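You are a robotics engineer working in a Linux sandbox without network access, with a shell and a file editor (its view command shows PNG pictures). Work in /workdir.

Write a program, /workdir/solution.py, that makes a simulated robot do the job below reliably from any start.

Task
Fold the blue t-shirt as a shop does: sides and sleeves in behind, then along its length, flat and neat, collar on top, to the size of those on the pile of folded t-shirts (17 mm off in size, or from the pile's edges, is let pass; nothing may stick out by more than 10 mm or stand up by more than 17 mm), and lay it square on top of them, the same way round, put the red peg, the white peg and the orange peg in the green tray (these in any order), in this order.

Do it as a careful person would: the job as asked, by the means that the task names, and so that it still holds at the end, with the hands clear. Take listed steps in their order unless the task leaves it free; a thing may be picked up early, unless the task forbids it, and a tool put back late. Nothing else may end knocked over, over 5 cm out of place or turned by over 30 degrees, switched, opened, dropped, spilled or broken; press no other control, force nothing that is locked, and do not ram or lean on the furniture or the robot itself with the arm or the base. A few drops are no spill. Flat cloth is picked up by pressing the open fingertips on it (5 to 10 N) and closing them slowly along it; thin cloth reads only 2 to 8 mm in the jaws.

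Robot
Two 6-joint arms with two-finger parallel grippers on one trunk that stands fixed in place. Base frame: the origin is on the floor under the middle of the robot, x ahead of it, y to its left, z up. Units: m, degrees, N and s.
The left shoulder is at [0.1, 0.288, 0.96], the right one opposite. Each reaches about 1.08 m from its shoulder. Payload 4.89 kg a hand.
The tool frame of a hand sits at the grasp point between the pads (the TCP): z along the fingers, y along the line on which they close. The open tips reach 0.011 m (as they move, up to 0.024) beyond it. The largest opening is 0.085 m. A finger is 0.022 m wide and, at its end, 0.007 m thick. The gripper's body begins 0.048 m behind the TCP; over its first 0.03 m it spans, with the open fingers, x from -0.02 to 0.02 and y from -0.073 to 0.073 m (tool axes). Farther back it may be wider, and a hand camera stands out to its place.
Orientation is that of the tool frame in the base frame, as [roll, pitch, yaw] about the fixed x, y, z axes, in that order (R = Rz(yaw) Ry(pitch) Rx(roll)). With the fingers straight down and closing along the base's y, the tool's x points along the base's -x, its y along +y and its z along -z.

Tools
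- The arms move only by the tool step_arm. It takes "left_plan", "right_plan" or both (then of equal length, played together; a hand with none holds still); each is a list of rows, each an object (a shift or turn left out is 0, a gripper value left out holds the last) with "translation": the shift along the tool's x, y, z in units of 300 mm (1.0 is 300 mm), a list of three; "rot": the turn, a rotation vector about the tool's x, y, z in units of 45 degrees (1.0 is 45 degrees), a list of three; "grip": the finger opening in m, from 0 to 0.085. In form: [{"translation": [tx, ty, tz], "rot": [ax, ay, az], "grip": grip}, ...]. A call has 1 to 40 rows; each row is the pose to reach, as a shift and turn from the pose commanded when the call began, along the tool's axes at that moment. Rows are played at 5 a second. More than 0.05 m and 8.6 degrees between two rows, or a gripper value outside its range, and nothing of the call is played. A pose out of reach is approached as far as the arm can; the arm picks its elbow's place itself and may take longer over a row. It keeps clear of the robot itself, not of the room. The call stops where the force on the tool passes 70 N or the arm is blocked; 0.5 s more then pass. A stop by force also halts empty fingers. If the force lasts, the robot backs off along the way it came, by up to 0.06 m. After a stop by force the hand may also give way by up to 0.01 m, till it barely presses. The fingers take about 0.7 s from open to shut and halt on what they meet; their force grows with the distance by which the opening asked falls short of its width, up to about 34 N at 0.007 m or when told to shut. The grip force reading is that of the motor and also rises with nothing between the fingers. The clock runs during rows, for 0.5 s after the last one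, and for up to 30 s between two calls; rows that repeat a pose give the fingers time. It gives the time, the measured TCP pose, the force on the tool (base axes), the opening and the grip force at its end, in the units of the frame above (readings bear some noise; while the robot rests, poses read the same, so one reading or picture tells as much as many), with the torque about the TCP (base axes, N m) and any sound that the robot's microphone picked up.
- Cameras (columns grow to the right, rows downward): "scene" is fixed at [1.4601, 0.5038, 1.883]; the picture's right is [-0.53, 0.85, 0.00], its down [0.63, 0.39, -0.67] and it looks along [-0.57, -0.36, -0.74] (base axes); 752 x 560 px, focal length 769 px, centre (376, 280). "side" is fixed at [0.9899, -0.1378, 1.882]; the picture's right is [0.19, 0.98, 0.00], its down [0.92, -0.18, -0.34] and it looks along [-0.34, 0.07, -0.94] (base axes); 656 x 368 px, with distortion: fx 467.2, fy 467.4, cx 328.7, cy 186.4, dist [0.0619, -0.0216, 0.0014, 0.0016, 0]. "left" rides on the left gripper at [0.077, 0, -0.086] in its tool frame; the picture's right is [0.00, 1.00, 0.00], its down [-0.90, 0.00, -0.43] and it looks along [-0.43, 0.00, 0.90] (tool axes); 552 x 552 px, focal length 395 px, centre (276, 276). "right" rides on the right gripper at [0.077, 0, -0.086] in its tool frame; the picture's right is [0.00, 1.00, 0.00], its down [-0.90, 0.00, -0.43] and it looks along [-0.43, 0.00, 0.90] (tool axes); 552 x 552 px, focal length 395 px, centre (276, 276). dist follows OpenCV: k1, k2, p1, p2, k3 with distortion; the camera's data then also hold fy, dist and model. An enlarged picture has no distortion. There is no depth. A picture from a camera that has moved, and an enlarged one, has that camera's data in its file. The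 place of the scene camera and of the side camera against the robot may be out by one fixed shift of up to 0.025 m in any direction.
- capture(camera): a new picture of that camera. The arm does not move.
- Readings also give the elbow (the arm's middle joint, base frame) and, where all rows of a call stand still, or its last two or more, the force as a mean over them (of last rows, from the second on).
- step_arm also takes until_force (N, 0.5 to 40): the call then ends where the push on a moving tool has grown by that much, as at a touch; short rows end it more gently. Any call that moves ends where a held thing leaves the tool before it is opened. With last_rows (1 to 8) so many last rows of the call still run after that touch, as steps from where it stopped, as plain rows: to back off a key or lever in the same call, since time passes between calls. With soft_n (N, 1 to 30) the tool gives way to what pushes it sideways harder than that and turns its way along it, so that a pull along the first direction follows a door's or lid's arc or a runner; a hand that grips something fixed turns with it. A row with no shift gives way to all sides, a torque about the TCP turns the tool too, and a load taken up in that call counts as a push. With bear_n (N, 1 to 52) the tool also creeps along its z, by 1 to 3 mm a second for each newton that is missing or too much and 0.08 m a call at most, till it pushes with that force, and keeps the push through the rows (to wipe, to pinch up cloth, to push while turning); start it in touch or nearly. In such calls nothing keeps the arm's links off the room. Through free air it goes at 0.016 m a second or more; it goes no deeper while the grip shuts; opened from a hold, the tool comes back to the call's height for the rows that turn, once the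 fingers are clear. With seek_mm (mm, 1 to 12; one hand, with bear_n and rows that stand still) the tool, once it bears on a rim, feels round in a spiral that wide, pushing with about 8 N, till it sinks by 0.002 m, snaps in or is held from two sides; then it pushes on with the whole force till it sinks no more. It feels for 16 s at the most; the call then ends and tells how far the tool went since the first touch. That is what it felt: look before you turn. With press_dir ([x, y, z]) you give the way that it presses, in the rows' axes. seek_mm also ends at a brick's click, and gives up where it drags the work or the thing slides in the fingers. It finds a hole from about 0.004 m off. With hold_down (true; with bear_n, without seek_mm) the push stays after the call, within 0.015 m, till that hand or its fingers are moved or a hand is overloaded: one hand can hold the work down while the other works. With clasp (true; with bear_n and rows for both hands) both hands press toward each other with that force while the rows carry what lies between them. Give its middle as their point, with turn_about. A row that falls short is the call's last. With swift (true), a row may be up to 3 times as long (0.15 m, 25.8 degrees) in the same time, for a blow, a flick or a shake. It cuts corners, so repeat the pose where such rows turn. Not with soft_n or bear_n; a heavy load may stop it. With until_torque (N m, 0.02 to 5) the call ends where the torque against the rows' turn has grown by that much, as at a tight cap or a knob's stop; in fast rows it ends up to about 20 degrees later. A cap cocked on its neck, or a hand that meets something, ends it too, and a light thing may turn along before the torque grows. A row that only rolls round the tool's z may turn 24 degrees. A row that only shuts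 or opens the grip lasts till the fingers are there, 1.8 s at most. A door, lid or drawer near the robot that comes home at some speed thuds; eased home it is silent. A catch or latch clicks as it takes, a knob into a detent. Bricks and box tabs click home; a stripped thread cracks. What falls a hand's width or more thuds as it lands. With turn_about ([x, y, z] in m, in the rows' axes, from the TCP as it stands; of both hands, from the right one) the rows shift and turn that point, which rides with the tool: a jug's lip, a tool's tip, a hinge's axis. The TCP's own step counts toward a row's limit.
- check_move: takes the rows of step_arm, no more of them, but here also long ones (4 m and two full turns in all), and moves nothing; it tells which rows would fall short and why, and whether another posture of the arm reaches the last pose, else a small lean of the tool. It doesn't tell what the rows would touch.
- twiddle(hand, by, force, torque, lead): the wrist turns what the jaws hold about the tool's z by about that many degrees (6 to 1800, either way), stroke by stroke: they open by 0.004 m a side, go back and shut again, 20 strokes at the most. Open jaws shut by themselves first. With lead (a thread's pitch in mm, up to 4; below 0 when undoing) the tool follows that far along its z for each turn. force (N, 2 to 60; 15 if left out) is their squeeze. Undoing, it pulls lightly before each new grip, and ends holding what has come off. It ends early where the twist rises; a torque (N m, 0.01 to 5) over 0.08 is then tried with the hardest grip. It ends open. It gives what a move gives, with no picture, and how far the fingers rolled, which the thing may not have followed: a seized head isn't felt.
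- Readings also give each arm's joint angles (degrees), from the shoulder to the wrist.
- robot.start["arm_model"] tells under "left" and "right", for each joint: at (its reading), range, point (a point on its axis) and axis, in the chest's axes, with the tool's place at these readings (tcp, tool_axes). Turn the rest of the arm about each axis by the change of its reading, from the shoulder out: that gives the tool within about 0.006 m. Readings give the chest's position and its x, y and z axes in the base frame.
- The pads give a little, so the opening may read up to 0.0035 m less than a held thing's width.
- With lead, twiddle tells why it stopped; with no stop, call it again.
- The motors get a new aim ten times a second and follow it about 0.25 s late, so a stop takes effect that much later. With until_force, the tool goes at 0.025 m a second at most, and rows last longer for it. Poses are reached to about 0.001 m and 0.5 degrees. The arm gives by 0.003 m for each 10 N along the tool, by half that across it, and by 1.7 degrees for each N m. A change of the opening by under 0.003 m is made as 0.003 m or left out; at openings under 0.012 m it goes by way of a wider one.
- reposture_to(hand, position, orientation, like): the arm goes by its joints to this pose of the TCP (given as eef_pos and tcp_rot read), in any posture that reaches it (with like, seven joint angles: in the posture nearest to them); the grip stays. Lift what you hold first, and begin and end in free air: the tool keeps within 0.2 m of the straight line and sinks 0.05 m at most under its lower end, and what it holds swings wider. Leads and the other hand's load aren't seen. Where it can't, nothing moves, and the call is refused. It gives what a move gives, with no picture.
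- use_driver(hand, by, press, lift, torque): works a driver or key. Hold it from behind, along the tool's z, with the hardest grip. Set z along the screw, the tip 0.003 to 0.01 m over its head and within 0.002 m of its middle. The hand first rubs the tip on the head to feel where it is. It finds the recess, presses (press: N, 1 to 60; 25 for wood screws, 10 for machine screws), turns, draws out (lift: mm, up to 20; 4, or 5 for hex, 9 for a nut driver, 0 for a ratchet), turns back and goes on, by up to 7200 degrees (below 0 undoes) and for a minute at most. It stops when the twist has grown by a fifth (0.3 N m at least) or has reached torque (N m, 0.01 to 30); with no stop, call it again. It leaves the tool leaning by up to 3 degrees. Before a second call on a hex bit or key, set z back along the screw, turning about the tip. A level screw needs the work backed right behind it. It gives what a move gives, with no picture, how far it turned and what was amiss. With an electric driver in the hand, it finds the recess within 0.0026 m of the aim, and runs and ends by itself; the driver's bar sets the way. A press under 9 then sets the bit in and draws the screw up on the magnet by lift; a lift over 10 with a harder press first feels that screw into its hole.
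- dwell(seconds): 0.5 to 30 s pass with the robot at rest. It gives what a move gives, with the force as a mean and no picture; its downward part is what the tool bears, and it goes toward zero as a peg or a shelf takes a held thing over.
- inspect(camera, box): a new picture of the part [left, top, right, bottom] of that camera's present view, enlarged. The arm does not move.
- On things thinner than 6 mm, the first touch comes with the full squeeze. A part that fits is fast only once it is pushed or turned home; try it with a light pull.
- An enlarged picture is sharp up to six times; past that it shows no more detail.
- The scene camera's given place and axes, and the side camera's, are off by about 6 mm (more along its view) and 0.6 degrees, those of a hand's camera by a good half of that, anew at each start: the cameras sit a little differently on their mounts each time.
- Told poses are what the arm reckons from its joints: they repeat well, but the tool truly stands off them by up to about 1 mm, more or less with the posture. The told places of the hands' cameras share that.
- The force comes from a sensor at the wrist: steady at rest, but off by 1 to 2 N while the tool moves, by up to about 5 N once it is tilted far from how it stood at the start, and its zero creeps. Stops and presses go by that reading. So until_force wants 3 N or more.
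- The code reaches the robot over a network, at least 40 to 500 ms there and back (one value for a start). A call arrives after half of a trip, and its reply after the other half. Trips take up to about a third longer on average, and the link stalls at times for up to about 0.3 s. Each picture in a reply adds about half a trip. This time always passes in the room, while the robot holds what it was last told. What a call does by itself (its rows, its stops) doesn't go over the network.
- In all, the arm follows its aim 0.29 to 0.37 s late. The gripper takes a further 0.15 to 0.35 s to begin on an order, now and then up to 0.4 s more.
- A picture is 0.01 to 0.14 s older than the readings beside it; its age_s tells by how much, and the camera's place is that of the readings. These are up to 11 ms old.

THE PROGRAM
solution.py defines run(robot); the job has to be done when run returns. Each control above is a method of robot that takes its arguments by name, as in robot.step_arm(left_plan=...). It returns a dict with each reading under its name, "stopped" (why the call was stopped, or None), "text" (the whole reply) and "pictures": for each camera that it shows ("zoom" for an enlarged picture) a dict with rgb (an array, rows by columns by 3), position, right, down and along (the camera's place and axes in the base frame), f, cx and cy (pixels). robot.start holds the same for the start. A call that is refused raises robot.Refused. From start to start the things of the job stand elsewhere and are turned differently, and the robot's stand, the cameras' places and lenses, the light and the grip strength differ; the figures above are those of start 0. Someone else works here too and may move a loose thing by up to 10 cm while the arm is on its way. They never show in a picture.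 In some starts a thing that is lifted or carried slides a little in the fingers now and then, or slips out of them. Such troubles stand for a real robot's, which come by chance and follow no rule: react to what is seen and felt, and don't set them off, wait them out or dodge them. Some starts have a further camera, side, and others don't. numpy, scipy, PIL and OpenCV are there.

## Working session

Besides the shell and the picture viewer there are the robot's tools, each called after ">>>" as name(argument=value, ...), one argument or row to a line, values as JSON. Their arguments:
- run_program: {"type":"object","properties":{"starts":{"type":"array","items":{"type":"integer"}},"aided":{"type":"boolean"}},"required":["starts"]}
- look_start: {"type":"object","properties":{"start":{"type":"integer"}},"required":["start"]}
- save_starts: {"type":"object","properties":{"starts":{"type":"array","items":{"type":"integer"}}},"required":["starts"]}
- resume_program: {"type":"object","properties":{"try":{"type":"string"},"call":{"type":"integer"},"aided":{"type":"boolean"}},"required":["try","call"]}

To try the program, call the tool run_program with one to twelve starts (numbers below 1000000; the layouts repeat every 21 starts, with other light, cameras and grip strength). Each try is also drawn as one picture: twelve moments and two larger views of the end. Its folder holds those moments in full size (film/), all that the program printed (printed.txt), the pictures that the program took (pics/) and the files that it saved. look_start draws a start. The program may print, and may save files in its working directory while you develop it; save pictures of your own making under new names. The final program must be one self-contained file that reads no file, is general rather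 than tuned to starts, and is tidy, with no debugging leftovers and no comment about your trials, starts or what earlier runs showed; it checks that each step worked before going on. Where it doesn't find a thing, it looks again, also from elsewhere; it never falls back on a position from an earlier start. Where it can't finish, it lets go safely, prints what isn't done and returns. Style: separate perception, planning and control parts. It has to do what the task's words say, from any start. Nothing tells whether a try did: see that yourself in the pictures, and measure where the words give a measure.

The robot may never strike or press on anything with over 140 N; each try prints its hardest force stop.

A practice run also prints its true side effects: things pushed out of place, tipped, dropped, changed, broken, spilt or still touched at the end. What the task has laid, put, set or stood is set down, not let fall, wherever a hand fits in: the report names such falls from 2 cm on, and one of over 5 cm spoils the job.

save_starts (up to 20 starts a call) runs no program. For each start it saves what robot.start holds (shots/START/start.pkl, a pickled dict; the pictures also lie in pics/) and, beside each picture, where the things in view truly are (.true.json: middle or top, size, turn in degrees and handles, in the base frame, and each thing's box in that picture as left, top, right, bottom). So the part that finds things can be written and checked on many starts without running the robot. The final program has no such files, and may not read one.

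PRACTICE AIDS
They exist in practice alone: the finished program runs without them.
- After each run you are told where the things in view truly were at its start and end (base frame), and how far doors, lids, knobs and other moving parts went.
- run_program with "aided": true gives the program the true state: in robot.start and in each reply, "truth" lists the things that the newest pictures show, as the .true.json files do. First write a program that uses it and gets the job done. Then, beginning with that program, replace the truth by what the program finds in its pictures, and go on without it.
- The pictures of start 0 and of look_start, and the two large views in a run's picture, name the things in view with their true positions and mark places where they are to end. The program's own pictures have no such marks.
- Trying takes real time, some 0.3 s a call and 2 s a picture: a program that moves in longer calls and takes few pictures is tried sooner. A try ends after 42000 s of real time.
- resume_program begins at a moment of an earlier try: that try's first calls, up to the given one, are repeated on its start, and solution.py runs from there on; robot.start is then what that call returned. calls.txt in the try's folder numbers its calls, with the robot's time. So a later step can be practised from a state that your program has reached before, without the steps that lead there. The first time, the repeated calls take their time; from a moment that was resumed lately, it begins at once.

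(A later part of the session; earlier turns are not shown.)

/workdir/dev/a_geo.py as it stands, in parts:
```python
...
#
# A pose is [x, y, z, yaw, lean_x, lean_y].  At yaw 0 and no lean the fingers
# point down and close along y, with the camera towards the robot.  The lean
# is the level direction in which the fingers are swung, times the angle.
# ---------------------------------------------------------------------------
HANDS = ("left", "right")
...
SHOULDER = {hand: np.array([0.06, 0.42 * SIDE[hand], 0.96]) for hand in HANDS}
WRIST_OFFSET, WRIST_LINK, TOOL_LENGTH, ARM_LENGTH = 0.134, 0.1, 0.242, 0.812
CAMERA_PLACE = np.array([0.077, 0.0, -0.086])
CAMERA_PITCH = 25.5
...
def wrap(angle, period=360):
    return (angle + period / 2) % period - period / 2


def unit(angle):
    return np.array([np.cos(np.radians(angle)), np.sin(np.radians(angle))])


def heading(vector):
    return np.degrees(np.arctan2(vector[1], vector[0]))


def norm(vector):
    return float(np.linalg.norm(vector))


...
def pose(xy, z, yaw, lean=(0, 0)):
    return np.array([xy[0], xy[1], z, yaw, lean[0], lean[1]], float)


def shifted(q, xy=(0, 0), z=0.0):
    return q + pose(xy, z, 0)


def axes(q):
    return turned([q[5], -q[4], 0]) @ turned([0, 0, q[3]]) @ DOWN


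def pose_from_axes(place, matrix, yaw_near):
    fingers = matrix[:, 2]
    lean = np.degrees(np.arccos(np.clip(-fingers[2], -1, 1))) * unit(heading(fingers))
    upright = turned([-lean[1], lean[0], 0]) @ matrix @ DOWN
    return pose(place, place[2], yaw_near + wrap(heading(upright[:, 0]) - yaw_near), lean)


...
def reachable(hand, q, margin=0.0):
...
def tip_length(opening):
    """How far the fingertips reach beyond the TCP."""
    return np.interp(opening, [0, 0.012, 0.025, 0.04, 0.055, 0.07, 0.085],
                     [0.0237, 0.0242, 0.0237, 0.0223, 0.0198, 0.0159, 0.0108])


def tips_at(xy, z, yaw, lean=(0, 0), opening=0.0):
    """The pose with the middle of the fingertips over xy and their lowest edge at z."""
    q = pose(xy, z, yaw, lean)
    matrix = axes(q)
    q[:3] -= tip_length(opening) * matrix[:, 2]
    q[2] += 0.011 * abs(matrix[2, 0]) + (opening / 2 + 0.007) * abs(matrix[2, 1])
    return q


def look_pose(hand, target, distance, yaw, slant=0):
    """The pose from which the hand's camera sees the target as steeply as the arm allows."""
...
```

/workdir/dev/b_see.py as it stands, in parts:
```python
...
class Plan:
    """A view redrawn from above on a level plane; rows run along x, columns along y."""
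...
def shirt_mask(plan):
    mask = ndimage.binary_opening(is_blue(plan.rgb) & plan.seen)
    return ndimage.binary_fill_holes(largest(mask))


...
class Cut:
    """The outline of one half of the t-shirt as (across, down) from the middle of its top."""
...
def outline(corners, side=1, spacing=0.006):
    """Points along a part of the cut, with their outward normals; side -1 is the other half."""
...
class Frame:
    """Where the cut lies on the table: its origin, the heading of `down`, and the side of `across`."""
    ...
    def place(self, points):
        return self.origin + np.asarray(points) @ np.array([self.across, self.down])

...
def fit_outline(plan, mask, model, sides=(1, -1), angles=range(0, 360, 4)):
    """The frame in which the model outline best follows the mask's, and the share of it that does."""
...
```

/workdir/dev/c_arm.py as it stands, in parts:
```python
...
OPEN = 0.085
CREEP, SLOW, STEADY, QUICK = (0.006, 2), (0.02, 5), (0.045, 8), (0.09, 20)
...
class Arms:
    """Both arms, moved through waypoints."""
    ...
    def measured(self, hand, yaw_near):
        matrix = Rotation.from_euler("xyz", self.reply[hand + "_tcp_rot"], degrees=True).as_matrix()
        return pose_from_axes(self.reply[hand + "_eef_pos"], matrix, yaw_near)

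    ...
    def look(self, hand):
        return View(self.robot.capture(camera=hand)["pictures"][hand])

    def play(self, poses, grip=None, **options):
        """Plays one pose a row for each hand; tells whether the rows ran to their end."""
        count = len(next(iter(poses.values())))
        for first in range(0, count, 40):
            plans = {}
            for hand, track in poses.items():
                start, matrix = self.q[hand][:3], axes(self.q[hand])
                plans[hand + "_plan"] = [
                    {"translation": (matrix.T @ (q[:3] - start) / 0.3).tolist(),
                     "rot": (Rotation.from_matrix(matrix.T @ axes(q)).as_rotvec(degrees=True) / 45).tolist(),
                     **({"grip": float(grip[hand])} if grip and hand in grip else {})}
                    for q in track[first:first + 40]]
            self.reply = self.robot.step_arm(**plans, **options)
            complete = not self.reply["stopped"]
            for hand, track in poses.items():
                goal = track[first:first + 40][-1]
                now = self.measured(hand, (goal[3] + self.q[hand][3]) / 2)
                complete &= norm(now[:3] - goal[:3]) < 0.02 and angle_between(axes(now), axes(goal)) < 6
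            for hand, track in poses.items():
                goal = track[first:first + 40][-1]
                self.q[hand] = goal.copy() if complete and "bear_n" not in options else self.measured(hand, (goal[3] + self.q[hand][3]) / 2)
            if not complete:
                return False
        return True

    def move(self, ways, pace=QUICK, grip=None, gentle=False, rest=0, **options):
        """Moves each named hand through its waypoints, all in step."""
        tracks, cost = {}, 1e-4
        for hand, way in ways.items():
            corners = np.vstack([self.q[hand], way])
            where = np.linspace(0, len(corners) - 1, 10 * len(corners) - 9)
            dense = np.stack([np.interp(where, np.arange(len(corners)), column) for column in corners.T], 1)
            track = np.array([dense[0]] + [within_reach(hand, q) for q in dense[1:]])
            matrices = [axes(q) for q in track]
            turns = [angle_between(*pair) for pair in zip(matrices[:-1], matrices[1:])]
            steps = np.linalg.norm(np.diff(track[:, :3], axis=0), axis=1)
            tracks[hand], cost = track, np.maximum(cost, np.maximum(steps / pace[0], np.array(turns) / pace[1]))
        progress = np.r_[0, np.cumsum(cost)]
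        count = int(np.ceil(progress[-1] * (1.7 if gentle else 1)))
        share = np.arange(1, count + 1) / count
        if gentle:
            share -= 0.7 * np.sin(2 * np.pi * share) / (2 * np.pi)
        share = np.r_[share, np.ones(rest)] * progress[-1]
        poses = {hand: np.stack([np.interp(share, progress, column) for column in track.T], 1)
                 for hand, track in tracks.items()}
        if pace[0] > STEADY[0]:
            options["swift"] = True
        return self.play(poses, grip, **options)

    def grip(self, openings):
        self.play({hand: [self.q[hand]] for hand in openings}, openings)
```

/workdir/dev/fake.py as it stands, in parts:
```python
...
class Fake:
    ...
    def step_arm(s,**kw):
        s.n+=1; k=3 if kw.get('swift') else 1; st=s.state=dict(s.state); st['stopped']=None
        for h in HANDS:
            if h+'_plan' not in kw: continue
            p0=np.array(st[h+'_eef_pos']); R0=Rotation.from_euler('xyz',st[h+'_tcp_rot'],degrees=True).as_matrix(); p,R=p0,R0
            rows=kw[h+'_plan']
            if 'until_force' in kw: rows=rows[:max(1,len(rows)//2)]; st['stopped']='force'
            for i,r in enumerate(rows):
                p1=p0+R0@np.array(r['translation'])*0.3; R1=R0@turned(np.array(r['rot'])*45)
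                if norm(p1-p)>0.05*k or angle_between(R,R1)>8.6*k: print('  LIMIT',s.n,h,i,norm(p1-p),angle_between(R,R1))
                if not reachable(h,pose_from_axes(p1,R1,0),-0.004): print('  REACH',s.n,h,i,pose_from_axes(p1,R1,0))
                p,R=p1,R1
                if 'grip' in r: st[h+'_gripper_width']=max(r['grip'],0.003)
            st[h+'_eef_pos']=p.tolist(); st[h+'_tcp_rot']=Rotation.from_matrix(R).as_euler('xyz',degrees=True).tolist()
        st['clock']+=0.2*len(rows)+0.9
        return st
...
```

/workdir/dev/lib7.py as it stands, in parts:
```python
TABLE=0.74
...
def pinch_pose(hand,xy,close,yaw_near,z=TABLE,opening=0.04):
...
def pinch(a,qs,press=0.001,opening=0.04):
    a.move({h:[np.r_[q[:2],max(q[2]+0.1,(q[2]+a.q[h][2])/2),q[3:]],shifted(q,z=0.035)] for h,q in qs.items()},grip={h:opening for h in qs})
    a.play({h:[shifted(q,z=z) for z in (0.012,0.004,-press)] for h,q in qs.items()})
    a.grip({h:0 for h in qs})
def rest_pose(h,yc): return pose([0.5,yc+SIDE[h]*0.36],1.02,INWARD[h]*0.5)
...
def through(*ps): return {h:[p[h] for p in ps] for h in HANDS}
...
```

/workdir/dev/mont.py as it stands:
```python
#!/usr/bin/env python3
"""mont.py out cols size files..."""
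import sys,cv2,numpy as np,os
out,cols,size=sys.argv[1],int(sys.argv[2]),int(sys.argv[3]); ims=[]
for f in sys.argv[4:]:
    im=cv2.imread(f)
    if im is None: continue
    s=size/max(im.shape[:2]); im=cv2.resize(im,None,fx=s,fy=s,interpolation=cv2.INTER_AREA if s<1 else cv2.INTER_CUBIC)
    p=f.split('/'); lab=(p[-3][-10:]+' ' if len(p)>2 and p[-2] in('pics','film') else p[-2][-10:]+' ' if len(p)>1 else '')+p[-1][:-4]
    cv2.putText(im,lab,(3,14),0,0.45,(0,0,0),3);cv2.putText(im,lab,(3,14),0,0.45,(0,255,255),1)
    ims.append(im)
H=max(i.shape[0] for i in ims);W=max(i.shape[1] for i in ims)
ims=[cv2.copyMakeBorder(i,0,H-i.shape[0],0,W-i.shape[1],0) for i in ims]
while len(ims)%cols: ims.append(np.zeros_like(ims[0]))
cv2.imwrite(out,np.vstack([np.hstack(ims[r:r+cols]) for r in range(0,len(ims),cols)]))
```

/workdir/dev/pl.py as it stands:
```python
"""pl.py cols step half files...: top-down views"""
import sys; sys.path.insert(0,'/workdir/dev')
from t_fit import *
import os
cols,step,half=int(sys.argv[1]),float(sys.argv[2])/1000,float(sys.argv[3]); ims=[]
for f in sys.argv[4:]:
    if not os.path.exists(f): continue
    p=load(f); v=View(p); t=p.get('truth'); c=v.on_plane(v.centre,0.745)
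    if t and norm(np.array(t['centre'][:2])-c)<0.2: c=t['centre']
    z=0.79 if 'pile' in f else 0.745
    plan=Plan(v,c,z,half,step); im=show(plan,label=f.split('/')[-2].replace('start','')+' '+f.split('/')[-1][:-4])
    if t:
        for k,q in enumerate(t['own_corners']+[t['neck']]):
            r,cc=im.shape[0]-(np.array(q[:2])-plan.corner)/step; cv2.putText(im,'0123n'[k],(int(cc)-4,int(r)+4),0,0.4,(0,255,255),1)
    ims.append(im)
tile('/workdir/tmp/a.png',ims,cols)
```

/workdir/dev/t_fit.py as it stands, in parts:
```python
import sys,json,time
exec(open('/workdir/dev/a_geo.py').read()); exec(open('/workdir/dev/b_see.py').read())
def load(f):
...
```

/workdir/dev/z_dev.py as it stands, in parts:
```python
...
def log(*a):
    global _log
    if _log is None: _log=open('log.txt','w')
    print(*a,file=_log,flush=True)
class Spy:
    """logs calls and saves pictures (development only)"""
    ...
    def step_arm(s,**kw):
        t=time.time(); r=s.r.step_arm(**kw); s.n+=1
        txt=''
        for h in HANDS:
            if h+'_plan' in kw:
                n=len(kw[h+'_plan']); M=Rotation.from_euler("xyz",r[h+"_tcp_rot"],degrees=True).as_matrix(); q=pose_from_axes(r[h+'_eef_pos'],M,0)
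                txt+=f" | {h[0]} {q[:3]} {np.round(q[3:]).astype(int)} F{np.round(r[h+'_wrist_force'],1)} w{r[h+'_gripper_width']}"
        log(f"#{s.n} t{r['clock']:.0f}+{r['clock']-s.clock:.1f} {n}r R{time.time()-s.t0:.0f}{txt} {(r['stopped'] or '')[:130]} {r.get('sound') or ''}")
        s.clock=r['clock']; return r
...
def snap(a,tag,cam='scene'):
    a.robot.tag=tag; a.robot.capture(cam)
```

```bash
cd /workdir; python3 dev/pl.py 3 1.1 0.27 runs/011_start13/v*_{turned,packet,beside,pile}.png; python3 dev/mont.py tmp/b.png 2 490 runs/011_start13/v*_{lenhang,climb}.png; python3 - <<'EOF'
import cv2,numpy as np
a=cv2.imread('/workdir/tmp/a.png');b=cv2.imread('/workdir/tmp/b.png'); h=a.shape[0]//2
a[h:h+b.shape[0],h:h+b.shape[1]]=b; cv2.imwrite('/workdir/tmp/a.png',a)
EOF
cut -c1-180 runs/011_start13/log.txt
```

```text
#1 t172+1.3 2r R1 | r [ 0.821 -0.403  1.159] [-90   0  26] F[-1.4  1.1  0.5] w0.0851  
#2 PIC right strip own [[0.93, -0.17, 0.744], [0.757, -0.178, 0.741], [0.85, -0.501, 0.745], [0.788, -0.486, 0.741]] neck [0.813, -0.579, 0.742] top 0.768
strip fit [ 0.818 -0.588] 85.74852250741579 0.765
#3 t176+3.3 6r R13 | l [ 0.838 -0.196  0.793] [ 50  17 -13] F[0.3 0.9 0. ] w0.0 | r [ 0.822 -0.507  0.785] [-94   0   0] F[0.5 0.3 0.1] w0.0804  
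#4 t178+1.9 2r R28 | l [ 0.838 -0.195  0.772] [ 50  17 -13] F[0.8 0.7 0.7] w0.0 | r [ 0.822 -0.506  0.764] [-94   0   0] F[ 0.  -0.3  0.7] w0.0804  
#5 t180+1.9 6r R46 | l [ 0.841 -0.197  0.766] [ 50  17 -13] F[0.3 0.8 2.6] w0.0 | r [ 0.822 -0.506  0.76 ] [-94   0   0] F[0.  0.1 2.2] w0.0804  
#6 t184+4.1 17r R100 | l [ 0.637 -0.255  0.766] [50  0  0] F[1.9 1.1 3.5] w0.0 | r [ 0.936 -0.307  0.758] [-10   0   0] F[-0.9 -1.   4.7] w0.0804  
#7 t185+1.1 2r R113 | l [ 0.636 -0.256  0.814] [50  0  0] F[-0.3  0.8 -0.5] w0.0 | r [ 0.936 -0.308  0.806] [-10   0   0] F[-0.4  0.3 -0.8] w0.08  
#8 t187+2.7 6r R116 | l [0.501 0.093 1.019] [45  0  0] F[-0.5  0.3 -0.4] w0.0  
#9 t189+1.7 5r R117 | r [ 0.772 -0.34   1.138] [  0 -13   1] F[ 0.   0.2 -0.4] w0.0851  
#10 PIC right turned own [[0.64, -0.166, 0.742], [0.602, -0.312, 0.742], [0.933, -0.282, 0.746], [0.912, -0.34, 0.741]] neck [1.007, -0.325, 0.742] top 0.768
turned fit [ 1.016 -0.323] 169.4332543255585 0.835
left [  0.802  -0.205   0.767  79.433  -5.685 -30.474] True
right [   0.774   -0.355    0.767 -100.567    5.685   30.474] True
#11 t192+3.4 7r R121 | l [ 0.801 -0.206  0.801] [ 80  -6 -31] F[0.9 0.5 0.8] w0.0401 | r [ 0.773 -0.355  0.801] [-101    6   30] F[-1.7  1.   0.8] w0.0401  
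#12 t194+1.4 3r R134 | l [ 0.801 -0.206  0.767] [ 79  -6 -31] F[0.3 0.4 4.5] w0.0401 | r [ 0.774 -0.355  0.769] [-101    6   31] F[-2.6  1.3 11.4] w0.0401  
#13 t200+5.7 1r R224 | l [ 0.801 -0.205  0.768] [ 80  -6 -30] F[0.1 0.6 7.2] w0.0044 | r [ 0.774 -0.356  0.77 ] [-101    6   31] F[-2.9  1.3 13. ] w0.0044  
#14 t205+5.6 20r R301 | l [ 0.938 -0.213  0.952] [ 80  57 -41] F[1.9 0.8 0.5] w0.0036 | r [ 0.972 -0.382  0.953] [-101   16   29] F[-1.8  1.9  0. ] w0.004  
#15 PIC scene lenhang own [[0.966, -0.19, 0.761], [0.926, -0.406, 0.767], [0.972, -0.317, 0.763], [0.967, -0.307, 0.798]] neck [1.023, -0.283, 0.742] top 0.953
#16 t209+4.0 16r R353 | l [ 0.789 -0.216  0.77 ] [ 79  29 -37] F[2.  0.6 2.4] w0.004 | r [ 0.767 -0.342  0.771] [-101   40   24] F[-0.9  2.6  1. ] w0.004  
#17 t211+1.6 1r R367 | l [ 0.789 -0.215  0.771] [ 79  29 -37] F[1.1 1.  4.2] w0.03 | r [ 0.766 -0.342  0.772] [-101   40   24] F[-0.7  2.7  3.4] w0.03  
#18 t212+0.8 1r R374 | l [ 0.76  -0.21   0.799] [ 79  29 -37] F[1.3 0.8 0.7] w0.03 | r [ 0.737 -0.337  0.8  ] [-101   40   24] F[-1.   2.3  0.3] w0.03  
#19 t214+2.8 6r R377 | l [0.501 0.093 1.018] [45  0  0] F[-0.1  0.4  0.1] w0.03  
#20 t217+2.2 7r R379 | r [ 0.842 -0.356  1.049] [  0 -12   1] F[-0.1  1.   0.5] w0.0851  
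#21 PIC right packet own [[0.958, -0.201, 0.741], [0.881, -0.404, 0.742], [0.926, -0.34, 0.746], [0.908, -0.31, 0.745]] neck [0.99, -0.316, 0.742] top 0.788
packet fit [ 1.002 -0.324] 171.96917051221664 0.5514705882352942
[ 0.982 -0.525]
#22 t218+1.7 3r R381 | r [ 0.888 -0.308  0.799] [-8  0  0] F[0.7 0.2 0.3] w0.0804  
#23 t219+1.1 2r R387 | r [ 0.888 -0.308  0.779] [-8  0  0] F[ 0.3  0.5 -0.5] w0.0804  
#24 t221+1.9 6r R407 | r [ 0.889 -0.308  0.769] [-8  0  0] F[0.2 0.7 1.1] w0.0804  
#25 t224+3.0 12r R448 | r [ 0.868 -0.539  0.762] [7 0 0] F[0.3 2.5 2.6] w0.0808  
#26 t225+1.1 2r R462 | r [ 0.867 -0.539  0.81 ] [7 0 0] F[ 0.6 -0.3 -0.7] w0.0804  
#27 t227+1.4 3r R464 | r [ 0.836 -0.528  1.046] [  0 -11  -2] F[ 0.7 -0.1 -0.7] w0.0851  
#28 PIC right beside own [[0.919, -0.409, 0.749], [0.883, -0.623, 0.742], [0.912, -0.552, 0.747], [0.887, -0.527, 0.745]] neck [0.97, -0.517, 0.742] top 0.781
beside fit [ 0.982 -0.517] 184.13511709108965 0.5220588235294118
#29 t229+2.0 4r R469 | r [ 0.863 -0.608  0.798] [4 0 0] F[0.4 0.5 0.1] w0.0452  
#30 t230+1.3 3r R483 | r [ 0.864 -0.608  0.768] [4 0 0] F[-1.7  1.  10.3] w0.046  
#31 t232+2.2 1r R521 | r [ 0.865 -0.608  0.771] [4 0 0] F[-1.4  2.5 16.1] w0.0091  
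#32 t235+2.3 8r R552 | r [ 0.873 -0.679  0.849] [4 0 0] F[-0.3  0.6 -0.2] w0.0087  
#33 PIC scene climb own [[0.931, -0.517, 0.746], [0.888, -0.678, 0.806], [0.921, -0.65, 0.783], [0.896, -0.632, 0.766]] neck [0.973, -0.631, 0.751] top 0.851
#34 t237+2.6 9r R597 | r [ 0.893 -0.843  0.815] [7 8 1] F[-0.8  6.3 10.9] w0.0087  
#35 t240+2.9 1r R649 | r [ 0.892 -0.843  0.817] [7 8 2] F[0.4 1.  0.2] w0.0395  
#36 t241+1.0 1r R658 | r [ 0.892 -0.845  0.848] [7 8 1] F[ 0.4 -0.3 -0.7] w0.0395  
#37 t243+1.9 3r R659 | r [ 0.837 -0.722  1.039] [-2 -3 -9] F[ 0.4  0.4 -0.3] w0.0851  
#38 PIC right pile own [[0.951, -0.663, 0.744], [0.909, -0.831, 0.785], [0.94, -0.787, 0.79], [0.913, -0.765, 0.786]] neck [1.002, -0.756, 0.778] top 0.823
pile fit [ 1.013 -0.761] 185.07301784500086 0.7058823529411765
```

View /workdir/tmp/a.png

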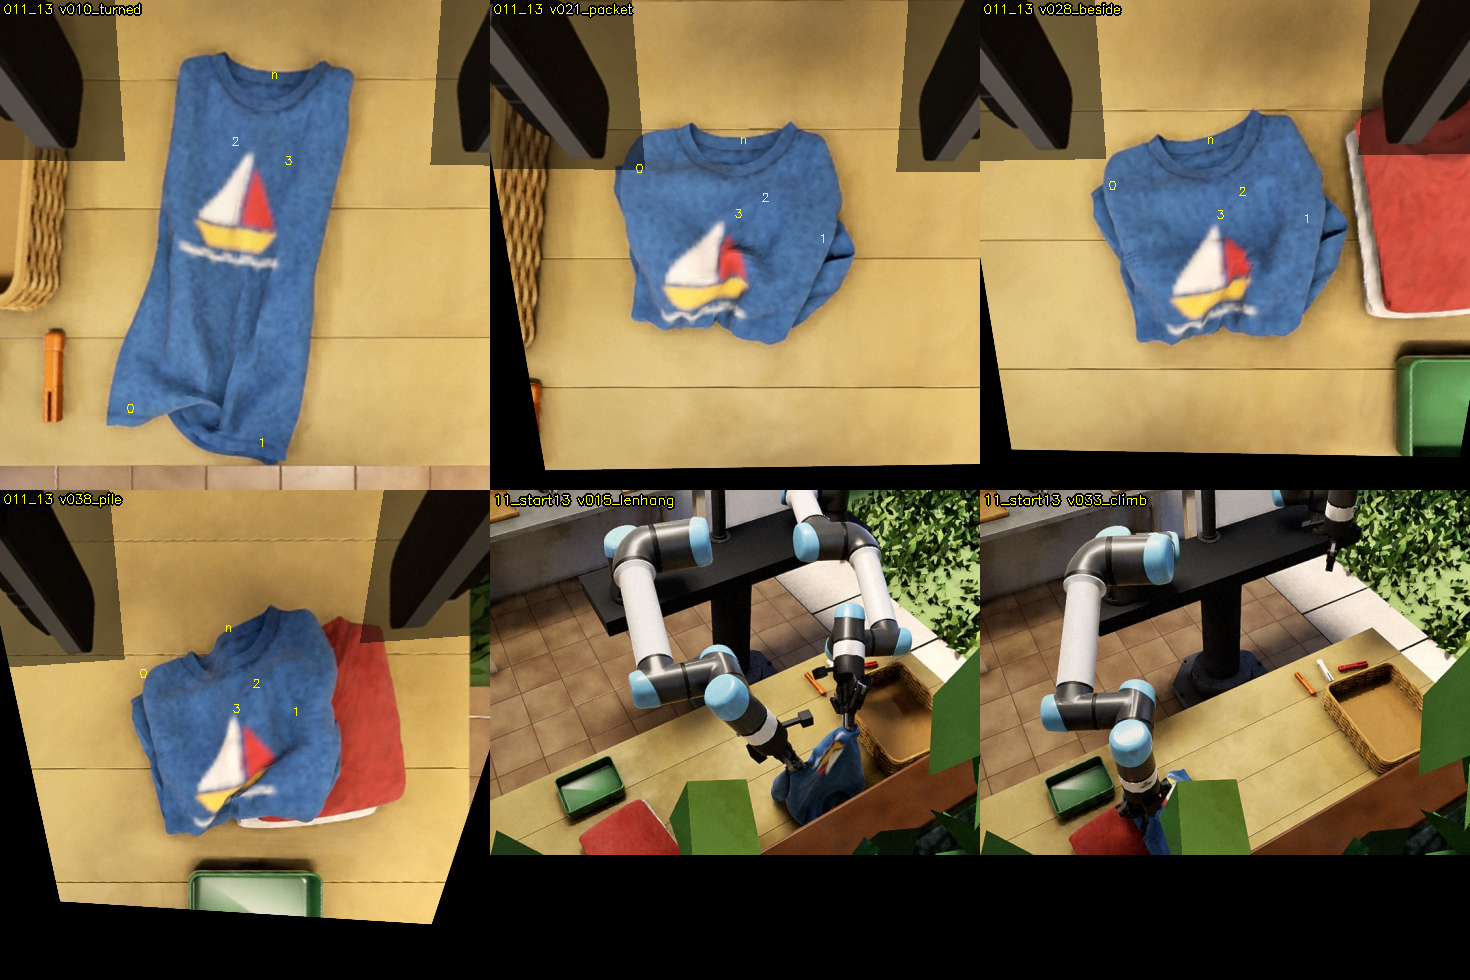

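```bash
cd /workdir
cd dev; python3 - <<'EOF'
s=open('a_geo.py').read()
s=s.replace('''# A pose is [x, y, z, yaw, lean_x, lean_y].  At yaw 0 and no lean the fingers
# point down and close along y, with the camera towards the robot.  The lean
# is the level direction in which the fingers are swung, times the angle.''','''# A pose is [x, y, z, yaw, lean_x, lean_y], placed at the ends of the pads.  At
# yaw 0 and no lean the fingers point down and close along y, with the camera
# towards the robot.  The lean is the level direction in which the fingers are
# swung, times the angle.''')
s=s.replace('''WRIST_OFFSET, WRIST_LINK, TOOL_LENGTH, ARM_LENGTH = 0.134, 0.1, 0.242, 0.812
CAMERA_PLACE = np.array([0.077, 0.0, -0.086])''','''PAD_END = 0.02
WRIST_OFFSET, WRIST_LINK, TOOL_LENGTH, ARM_LENGTH = 0.134, 0.1, 0.242 + PAD_END, 0.812
CAMERA_PLACE = np.array([0.077, 0.0, -0.086 - PAD_END])''')
s=s.replace("q[:3] -= tip_length(opening) * matrix[:, 2]","q[:3] -= (tip_length(opening) - PAD_END) * matrix[:, 2]")
s=s.replace('''def pose_from_axes(''','''def tcp(q):
    return q[:3] - PAD_END * axes(q)[:, 2]


def pose_from_axes(''')
open('a_geo.py','w').write(s)
s=open('c_arm.py').read()
s=s.replace('pose_from_axes(self.reply[hand + "_eef_pos"], matrix, yaw_near)','pose_from_axes(self.reply[hand + "_eef_pos"] + PAD_END * matrix[:, 2], matrix, yaw_near)')
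s=s.replace("start, matrix = self.q[hand][:3], axes(self.q[hand])","start, matrix = tcp(self.q[hand]), axes(self.q[hand])").replace("(q[:3] - start)","(tcp(q) - start)")
s=s.replace("steps = np.linalg.norm(np.diff(track[:, :3], axis=0), axis=1)","steps = np.linalg.norm(np.diff([tcp(q) for q in track], axis=0), axis=1)")
open('c_arm.py','w').write(s)
s=open('z_dev.py').read()
s=s.replace("q=pose_from_axes(r[h+'_eef_pos'],M,0)","q=pose_from_axes(r[h+'_eef_pos']+PAD_END*M[:,2],M,0)")
open('z_dev.py','w').write(s)
s=open('fake.py').read()
s=s.replace("pose_from_axes(p1,R1,0)","pose_from_axes(p1+PAD_END*R1[:,2],R1,0)")
open('fake.py','w').write(s)
EOF
cat > e9.py <<'EOF'
def rect_model(L):
    hh=[Cut.NECK,Cut.COLLAR,np.array([0.0945,0.022]),np.array([0.0945,L]),np.array([0,L])]
    return np.vstack([outline(hh),outline(hh,-1)])
def look_at(a,xy,tag,L,z=TABLE+0.012,h='right',dist=0.45,yaw=0,angles=range(0,360,4)):
    a.move({h:[shifted(a.q[h],z=0.08),look_pose(h,[*xy,z],dist,yaw)]},grip={h:OPEN})
    a.robot.tag=tag; plan=Plan(a.look(h),xy,z); mask=shirt_mask(plan)
    fr,score=fit_outline(plan,mask,rect_model(L),(1,),angles); log(tag,'fit',fr.origin,fr.angle,score); return fr
def press_slide(a,fr,to,L,spots,force=3,z=0.014):
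    """spots: hand -> (local point, yaw)"""
    mid=np.array([0,L/2]); turn=wrap(to.angle-fr.angle); ways={h:[] for h in spots}
    for s in np.linspace(0,1,7):
        f=Frame((0,0),fr.angle+s*turn,1); f.origin=fr.place(mid)*(1-s)+to.place(mid)*s-f.place(mid)
        for h,(p,yaw) in spots.items():
            ways[h].append(pinch_pose(h,f.place(p),yaw+90+s*turn,yaw+s*turn,TABLE+z,0.08))
    a.move({h:[shifted(w[0],z=0.12),shifted(w[0],z=0.02)] for h,w in ways.items()},grip={h:0.08 for h in ways})
    a.move({h:w[0] for h,w in ways.items()},SLOW)
    a.play({h:[a.q[h]]*7 for h in ways},bear_n=force)
    a.move({h:[shifted(q,z=a.q[h][2]-w[0][2]) for q in w[1:]] for h,w in ways.items()},(0.02,6),bear_n=force)
    a.move({h:shifted(a.q[h],z=0.05) for h in ways},STEADY)
def length_fold(a,fr):
    pts=sorted([fr.place([u,0.232]) for u in (-0.07,0.07)],key=lambda p:p[0]); pts=dict(zip(HANDS,pts)); inw=-fr.down
    line=(pts['right']-pts['left'])/0.14; lean={'left':26*unit(heading(line)-12),'right':-14*line}
    qs={'left':tips_at(pts['left'],TABLE+0.003,heading(line)-12,lean['left'],0.04),'right':tips_at(pts['right'],TABLE+0.003,heading(line)+wrap(180-heading(line))*0+0,lean['right'],0.04)}
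    qs['right']=tips_at(pts['right'],TABLE+0.003,heading(line)-150,-14*unit(heading(line)+30),0.04)
    qs['right']=tips_at(pts['right'],TABLE+0.003,heading(line)+165,-14*unit(heading(line)-15),0.04)
    for h in HANDS: log(h,qs[h],reachable(h,qs[h]))
    pinch(a,qs)
    def at(d,z,l): return {h:pose(pts[h]+d*inw+0.003*line*(1 if h=='right' else -1),TABLE+z,qs[h][3],qs[h][4:]+l*inw) for h in HANDS}
    a.move(through(at(0.0,0.05,0),at(0.0,0.195,20)),STEADY,gentle=True); snap(a,'lenhang')
    a.move(through(at(-0.02,0.16,20),at(-0.16,0.035,30),at(-0.2,0.017,33)),STEADY,gentle=True)
    a.play({h:[shifted(a.q[h],z=0.004)]*3 for h in HANDS},{h:0.028 for h in HANDS})
    a.move({h:shifted(a.q[h],-0.03*inw,0.03) for h in HANDS},STEADY)
def run(robot):
    a=Arms(Spy(robot)); tx,ty=0.68,-0.79; edge=tx-0.1; yc=ty+0.425
    pile=Frame((0,0),187,1); pile.origin=np.array([0.896,-0.762])-pile.place([0,0.1145])
    fr=Frame([0.818,-0.588],85.75,1)
    to=Frame([edge+0.115,-0.575],88,1)
    press_slide(a,fr,to,0.42,{'right':([0.035,0.09],-90),'left':([0.035,0.34],90)})
    a.move({'left':[shifted(a.q['left'],z=0.1),rest_pose('left',yc+0.1)]})
    fr=look_at(a,[0.7,-0.37],'turned',0.42,dist=0.5,yaw=90)
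    length_fold(a,fr)
    a.move({'left':[shifted(a.q['left'],z=0.1),rest_pose('left',yc+0.1)]})
    fr=look_at(a,[0.7,-0.28],'packet',0.229,TABLE+0.02,dist=0.4,yaw=90,angles=range(60,120,3))
    to=Frame(pile.place([-0.225,0]),pile.angle,1); log(to.origin)
    press_slide(a,fr,to,0.229,{'right':([0,0.115],fr.angle-90)},z=0.02)
    fr=look_at(a,to.place([0,0.11]),'beside',0.229,TABLE+0.02,dist=0.4,angles=range(150,220,3))
    h='right'; p=fr.place([0.088,0.115]); q=pinch_pose(h,p,fr.angle+90,0,TABLE+0.005,0.045); pinch(a,{h:q},opening=0.045)
    d=pile.place([0.088,0.115])-p; e=pinch_pose(h,p+d,pile.angle+90,0,0.782+0.022,0.0)
    a.move({h:[shifted(q,0.05*d,0.085),shifted(q,0.3*d,0.085)]},SLOW); snap(a,'climb')
    a.move({h:[shifted(e,-0.5*d,0.012),e]},SLOW)
    a.grip({h:0.04}); a.move({h:shifted(e,z=0.04)},STEADY)
    look_at(a,pile.place([0,0.11]),'pile',0.229,0.8,dist=0.36,angles=range(130,230,3))
EOF
cat > fake8.py <<'EOF'
exec(open('/workdir/dev/fake.py').read())
f=Fake(13)
fits=iter([Frame([0.695,-0.575],88,1),Frame([0.695,-0.39],88,1),Frame([0.98,-0.525],187,1),Frame([1.02,-0.365],170,1)])
G['fit_outline']=lambda *a:(next(fits),1)
G['shirt_mask']=lambda plan:plan.xy[...,0]>0
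run(f); print(f.n,f.state['clock']); G['_log'].flush()
EOF
cat a_geo.py b_see.py c_arm.py z_dev.py lib7.py e9.py > ../solution.py; python3 fake8.py; cut -c1-200 ../tmp/log.txt | sed 's/F\[[^]]*\]//g' | grep -v PIC
```

```text
30 58.2
#1 t2+2.3 7r R0 | l [ 0.808 -0.251  0.774] [ 90   0 -36]  w0.08 | r [ 0.79  -0.496  0.766] [-90   0   0]  w0.08  
#2 t4+1.3 2r R0 | l [ 0.808 -0.251  0.754] [ 90   0 -36]  w0.08 | r [ 0.79  -0.496  0.746] [-90   0   0]  w0.08  
#3 t6+2.3 7r R0 | l [ 0.808 -0.251  0.754] [ 90   0 -36]  w0.08 | r [ 0.79  -0.496  0.746] [-90   0   0]  w0.08  
#4 t8+2.5 8r R0 | l [ 0.672 -0.234  0.746] [92  0  0]  w0.08 | r [ 0.663 -0.484  0.747] [-88   0   0]  w0.08  
#5 t10+1.3 2r R0 | l [ 0.672 -0.234  0.796] [92  0  0]  w0.08 | r [ 0.663 -0.484  0.797] [-88   0   0]  w0.08  
#6 t12+2.1 6r R0 | l [0.5   0.095 1.02 ] [45  0  0]  w0.08  
#7 t15+2.9 10r R0 | r [ 0.7   -0.346  1.123] [ 90   0 -26]  w0.085  
turned fit [ 0.695 -0.575] 88 1
left [  0.632  -0.34    0.75  -14.     25.228  -6.29 ] True
right [  0.774  -0.346   0.748 163.    -13.388   4.093] True
#9 t17+2.3 7r R0 | l [ 0.632 -0.34   0.785] [-14  25  -6]  w0.04 | r [ 0.774 -0.346  0.783] [163 -13   4]  w0.04  
#10 t18+1.5 3r R0 | l [ 0.632 -0.34   0.749] [-14  25  -6]  w0.04 | r [ 0.774 -0.346  0.747] [163 -13   4]  w0.04  
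#11 t20+1.1 1r R0 | l [ 0.632 -0.34   0.749] [-14  25  -6]  w0.003 | r [ 0.774 -0.346  0.747] [163 -13   4]  w0.003  
#12 t22+2.5 8r R0 | l [ 0.63  -0.341  0.935] [-14  25 -26]  w0.003 | r [ 0.776 -0.346  0.935] [163 -14 -16]  w0.003  
#14 t25+3.1 11r R0 | l [ 0.637 -0.141  0.757] [-14  24 -39]  w0.003 | r [ 0.783 -0.146  0.757] [163 -15 -29]  w0.003  
#15 t27+1.5 3r R0 | l [ 0.637 -0.141  0.761] [-14  24 -39]  w0.028 | r [ 0.783 -0.146  0.761] [163 -15 -29]  w0.028  
#16 t28+1.1 1r R0 | l [ 0.638 -0.111  0.791] [-14  24 -39]  w0.028 | r [ 0.784 -0.116  0.791] [163 -15 -29]  w0.028  
#17 t30+1.9 5r R0 | l [0.5   0.095 1.02 ] [45  0  0]  w0.028  
#18 t32+1.9 5r R0 | r [ 0.7   -0.256  1.031] [ 90   0 -26]  w0.085  
packet fit [ 0.695 -0.39 ] 88 1
[ 0.982 -0.525]
#20 t34+2.1 6r R0 | r [ 0.699 -0.275  0.772] [-2  0  0]  w0.08  
#21 t35+1.3 2r R0 | r [ 0.699 -0.275  0.752] [-2  0  0]  w0.08  
#22 t37+2.3 7r R0 | r [ 0.699 -0.275  0.752] [-2  0  0]  w0.08  
#23 t42+4.3 17r R0 | r [ 0.868 -0.539  0.752] [97  0  0]  w0.08  
#24 t43+1.3 2r R0 | r [ 0.868 -0.539  0.802] [97  0  0]  w0.08  
#25 t45+2.1 6r R0 | r [ 0.831 -0.529  1.029] [  0 -12  -2]  w0.085  
beside fit [ 0.98  -0.525] 187 1
#27 t47+1.7 4r R0 | r [ 0.877 -0.626  0.781] [7 0 0]  w0.045  
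#28 t48+1.5 3r R0 | r [ 0.877 -0.626  0.745] [7 0 0]  w0.045  
#29 t49+1.1 1r R0 | r [ 0.877 -0.626  0.745] [7 0 0]  w0.003  
#30 t52+2.5 8r R0 | r [ 0.885 -0.693  0.831] [7 0 0]  w0.003  
#32 t54+2.7 9r R0 | r [ 0.905 -0.849  0.81 ] [ 7 12  1]  w0.003  
#33 t56+1.1 1r R0 | r [ 0.905 -0.849  0.81 ] [ 7 12  1]  w0.04  
#34 t57+1.1 1r R0 | r [ 0.905 -0.849  0.85 ] [ 7 12  1]  w0.04  
#35 t58+1.5 3r R0 | r [ 0.835 -0.725  1.02 ] [-2 -3 -9]  w0.085  
pile fit [ 1.02  -0.365] 170 1
```

```bash
cd /workdir/dev; sed -i 's/at(0.0,0.05,0),at(0.0,0.195,20)/at(0.01,0.05,0),at(0.08,0.195,20)/; s/at(-0.02,0.16,20),at(-0.16,0.035,30),at(-0.2,0.017,33)/at(0.06,0.16,20),at(-0.08,0.035,30),at(-0.12,0.017,33)/; s/\[0.7,-0.28\],.packet./[0.7,-0.33],"packet"/' e9.py; cat a_geo.py b_see.py c_arm.py z_dev.py lib7.py e9.py > ../solution.py; python3 fake8.py
```

```text
30 58.2
```

>>> resume_program(
  try="010_start13",
  call=76,
  aided=true,
)

```text
start 13: the program ran to its end; ended at 239 s after 36 calls; force stops 1, the hardest at 137 N; side effects: none; picture: runs/012_start13/film.png
truly, at the start (base frame, m): blue t-shirt middle [0.901, 0.025, 0.775], its own corners (two of the hem, then the upper outer ends) [[0.947, 0.001, 0.747], [0.882, 0.011, 0.747], [0.814, 0.011, 0.747], [0.969, 0.057, 0.747]], the middle of its top edge [0.847, 0.044, 0.768], 20% lying open; red peg middle [0.694, 0.081, 0.748], turned 74.0 degrees; peg dish top [0.68, -0.79, 0.744], turned -90.0 degrees; white peg middle [0.667, -0.006, 0.748], turned -12.0 degrees; orange peg middle [0.679, -0.102, 0.748], turned 159.0 degrees; wicker basket middle [0.902, 0.019, 0.775], turned -4.0 degrees; green tray middle [0.68, -0.79, 0.757], turned -90.0 degrees
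truly, at the end (base frame, m): blue t-shirt middle [0.846, -0.562, 0.754], its own corners (two of the hem, then the upper outer ends) [[0.865, -0.492, 0.742], [0.817, -0.653, 0.742], [0.859, -0.58, 0.742], [0.914, -0.523, 0.741]], the middle of its top edge [0.982, -0.579, 0.742], 36% lying open; red peg middle [0.694, 0.081, 0.748], turned 74.0 degrees; peg dish top [0.68, -0.79, 0.744], turned -90.0 degrees; white peg middle [0.667, -0.006, 0.748], turned -12.0 degrees; orange peg middle [0.678, -0.089, 0.748], turned 179.0 degrees; folded red t-shirt middle [0.896, -0.752, 0.771], turned -85.0 degrees; folded white t-shirt middle [0.895, -0.751, 0.75], turned -87.0 degrees; green tray middle [0.68, -0.79, 0.757], turned -90.0 degrees
```

```bash
cd /workdir; R=$(ls -d runs/*_start13 | tail -1); python3 dev/pl.py 3 1.1 0.27 $R/v*_{turned,packet,beside,pile}.png; python3 dev/mont.py tmp/b.png 2 490 $R/v*_{lenhang,climb}.png; python3 - <<'EOF'
import cv2,numpy as np
a=cv2.imread('/workdir/tmp/a.png');b=cv2.imread('/workdir/tmp/b.png'); h=a.shape[0]//2
a[h:h+b.shape[0],h:h+b.shape[1]]=b; cv2.imwrite('/workdir/tmp/a.png',a)
EOF
cut -c1-180 $R/log.txt
```

```text
#1 t173+2.1 6r R4 | l [ 0.807 -0.247  0.767] [ 90   0 -35] F[0.5 0.8 0.6] w0.0804 | r [ 0.788 -0.495  0.764] [-90   0   0] F[ 0.2  0.  -0.1] w0.08  
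#2 t174+1.1 2r R11 | l [ 0.807 -0.247  0.747] [ 90  -1 -35] F[0.5 0.8 0.8] w0.0804 | r [ 0.788 -0.494  0.744] [-90   0   0] F[0.6 0.8 1. ] w0.0804  
#3 t176+2.1 7r R45 | l [ 0.806 -0.248  0.745] [ 90   0 -35] F[1.3 0.8 1.4] w0.0804 | r [ 0.789 -0.495  0.741] [-90   0   0] F[-0.3  0.4  2.2] w0.0804  
#4 t179+2.3 8r R76 | l [ 0.672 -0.235  0.738] [92  0  0] F[0.4 0.3 2. ] w0.0804 | r [ 0.663 -0.483  0.741] [-88   0   0] F[1.6 0.  3.1] w0.0804  
#5 t180+1.1 2r R86 | l [ 0.672 -0.235  0.787] [92  0  0] F[-0.3  0.6 -0.6] w0.0804 | r [ 0.663 -0.484  0.789] [-88   0   0] F[ 0.9  0.9 -0.5] w0.08  
#6 t182+2.1 6r R87 | l [0.501 0.095 1.02 ] [45  0  0] F[ 0.   0.5 -0.1] w0.0804  
#7 t185+2.8 10r R89 | r [ 0.7   -0.345  1.121] [ 90   0 -26] F[ 0.9  0.1 -1.6] w0.0851  
#8 PIC right turned own [[0.834, -0.163, 0.742], [0.626, -0.171, 0.741], [0.725, -0.489, 0.745], [0.663, -0.472, 0.741]] neck [0.689, -0.569, 0.742] top 0.766
turned fit [ 0.683 -0.57 ] 78.80106439146631 0.645
left [  0.658  -0.328   0.75  -23.199  23.898 -10.242] True
right [  0.797  -0.356   0.748 153.801 -12.562   6.181] True
#9 t188+3.4 7r R92 | l [ 0.658 -0.329  0.784] [-24  24 -10] F[ 0.8  0.9 -0.1] w0.0405 | r [ 0.795 -0.355  0.781] [154 -13   6] F[-0.5 -0.1  0.1] w0.0405  
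#10 t189+1.3 3r R101 | l [ 0.658 -0.329  0.751] [-23  24 -10] F[1.  0.2 5. ] w0.0405 | r [ 0.796 -0.355  0.747] [154 -13   6] F[-0.3  0.4  4.6] w0.0405  
#11 t195+5.7 1r R179 | l [ 0.658 -0.329  0.752] [-23  24 -10] F[0.8 0.7 6.6] w0.0036 | r [ 0.796 -0.355  0.749] [154 -13   6] F[-0.9  1.1  8.8] w0.0032  
#12 t197+2.3 8r R209 | l [ 0.64  -0.407  0.934] [-23  20 -30] F[ 0.7  0.3 -0.2] w0.0036 | r [ 0.783 -0.434  0.933] [154 -17 -14] F[ 1.7 -0.1 -1.7] w0.0032  
#13 PIC scene lenhang own [[0.784, -0.392, 0.755], [0.593, -0.369, 0.784], [0.677, -0.384, 0.744], [0.739, -0.428, 0.755]] neck [0.695, -0.519, 0.742] top 0.946
#14 t201+3.9 11r R263 | l [ 0.679 -0.211  0.758] [-24  17 -43] F[1.6 0.2 2.5] w0.0036 | r [ 0.821 -0.239  0.755] [154 -19 -26] F[ 0.9 -0.6 -1.3] w0.0032  
#15 t203+1.3 3r R276 | l [ 0.679 -0.211  0.761] [-24  17 -43] F[1.5 0.8 0.6] w0.0283 | r [ 0.821 -0.239  0.759] [154 -19 -26] F[ 0.7 -0.6 -1.5] w0.0279  
#16 t204+1.8 1r R285 | l [ 0.685 -0.182  0.79 ] [-24  17 -43] F[1.5 0.6 1.3] w0.0283 | r [ 0.827 -0.209  0.789] [154 -18 -26] F[ 0.8 -0.3 -1.5] w0.0279  
#17 t207+2.8 6r R287 | l [0.501 0.095 1.02 ] [45  0  0] F[-0.3  0.2 -0.2] w0.0283  
#18 t209+1.7 5r R289 | r [ 0.699 -0.306  1.03 ] [ 90   0 -25] F[ 1.2  0.7 -1.5] w0.0851  
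#19 PIC right packet own [[0.79, -0.333, 0.742], [0.603, -0.307, 0.744], [0.694, -0.331, 0.741], [0.753, -0.377, 0.741]] neck [0.699, -0.446, 0.742] top 0.778
packet fit [ 0.733 -0.436] 83.58556114687833 0.47794117647058826
[ 0.982 -0.525]
#20 t211+2.5 7r R292 | r [ 0.744 -0.322  0.771] [-6  0  0] F[0.4 1.  0. ] w0.0804  
#21 t212+1.1 2r R299 | r [ 0.743 -0.322  0.751] [-6  0  0] F[ 0.1  0.5 -0.1] w0.0804  
#22 t215+2.1 7r R319 | r [ 0.744 -0.322  0.743] [-6  0  0] F[0.3 0.4 0.3] w0.0804  
#23 t219+4.5 18r R368 | r [ 0.869 -0.539  0.739] [97  0  0] F[-0.4  1.7  2.8] w0.0804  
#24 t220+1.1 2r R377 | r [ 0.868 -0.539  0.788] [97  0  0] F[ 0.5  0.5 -0.4] w0.0804  
#25 t222+2.1 6r R379 | r [ 0.83  -0.528  1.029] [ -1 -12  -2] F[ 0.   0.6 -1.2] w0.0851  
#26 PIC right beside own [[0.865, -0.492, 0.742], [0.816, -0.66, 0.742], [0.859, -0.581, 0.742], [0.914, -0.523, 0.741]] neck [0.982, -0.578, 0.742] top 0.78
beside fit [ 0.983 -0.571] 183.56136893999903 0.5588235294117647
#27 t224+2.0 4r R385 | r [ 0.872 -0.667  0.785] [3 0 0] F[0.4 1.4 0.5] w0.0452 stopped in row 4 (right hand): the force on the tool passed its limit at 137 N (the readings are from
#28 t226+1.9 3r R406 | r [ 0.874 -0.666  0.75 ] [4 0 0] F[ 1.2 -0.6  8.9] w0.0507  
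#29 t228+1.6 1r R425 | r [ 0.875 -0.668  0.754] [ 4  0 -1] F[0.4 1.2 1.3] w0.0336 stopped in row 1 (right hand): the held thing left the tool; the commanded pose is now the measure
#30 t231+3.0 7r R437 | r [ 0.884 -0.721  0.829] [4 0 0] F[ 0.2  1.  -0.2] w0.0336  
#31 PIC scene climb own [[0.865, -0.492, 0.742], [0.817, -0.653, 0.742], [0.859, -0.58, 0.742], [0.914, -0.523, 0.741]] neck [0.982, -0.579, 0.742] top 0.779
#32 t233+2.5 8r R439 | r [ 0.905 -0.849  0.807] [ 7 12  2] F[0.7 1.3 0.3] w0.0336  
#33 t235+1.6 1r R441 | r [ 0.906 -0.849  0.807] [ 7 12  2] F[ 0.6  1.1 -0.6] w0.0401  
#34 t237+1.8 1r R442 | r [ 0.906 -0.849  0.847] [ 7 12  2] F[-0.4  1.2 -0.3] w0.0401  
#35 t239+1.9 3r R443 | r [ 0.836 -0.726  1.017] [-2 -3 -8] F[ 1.2  0.5 -1.2] w0.0851  
#36 PIC right pile own [[0.865, -0.492, 0.742], [0.817, -0.653, 0.742], [0.859, -0.58, 0.742], [0.914, -0.523, 0.741]] neck [0.982, -0.579, 0.742] top 0.779
pile fit [ 0.957 -0.569] 182.53438284420454 0.4485294117647059
```

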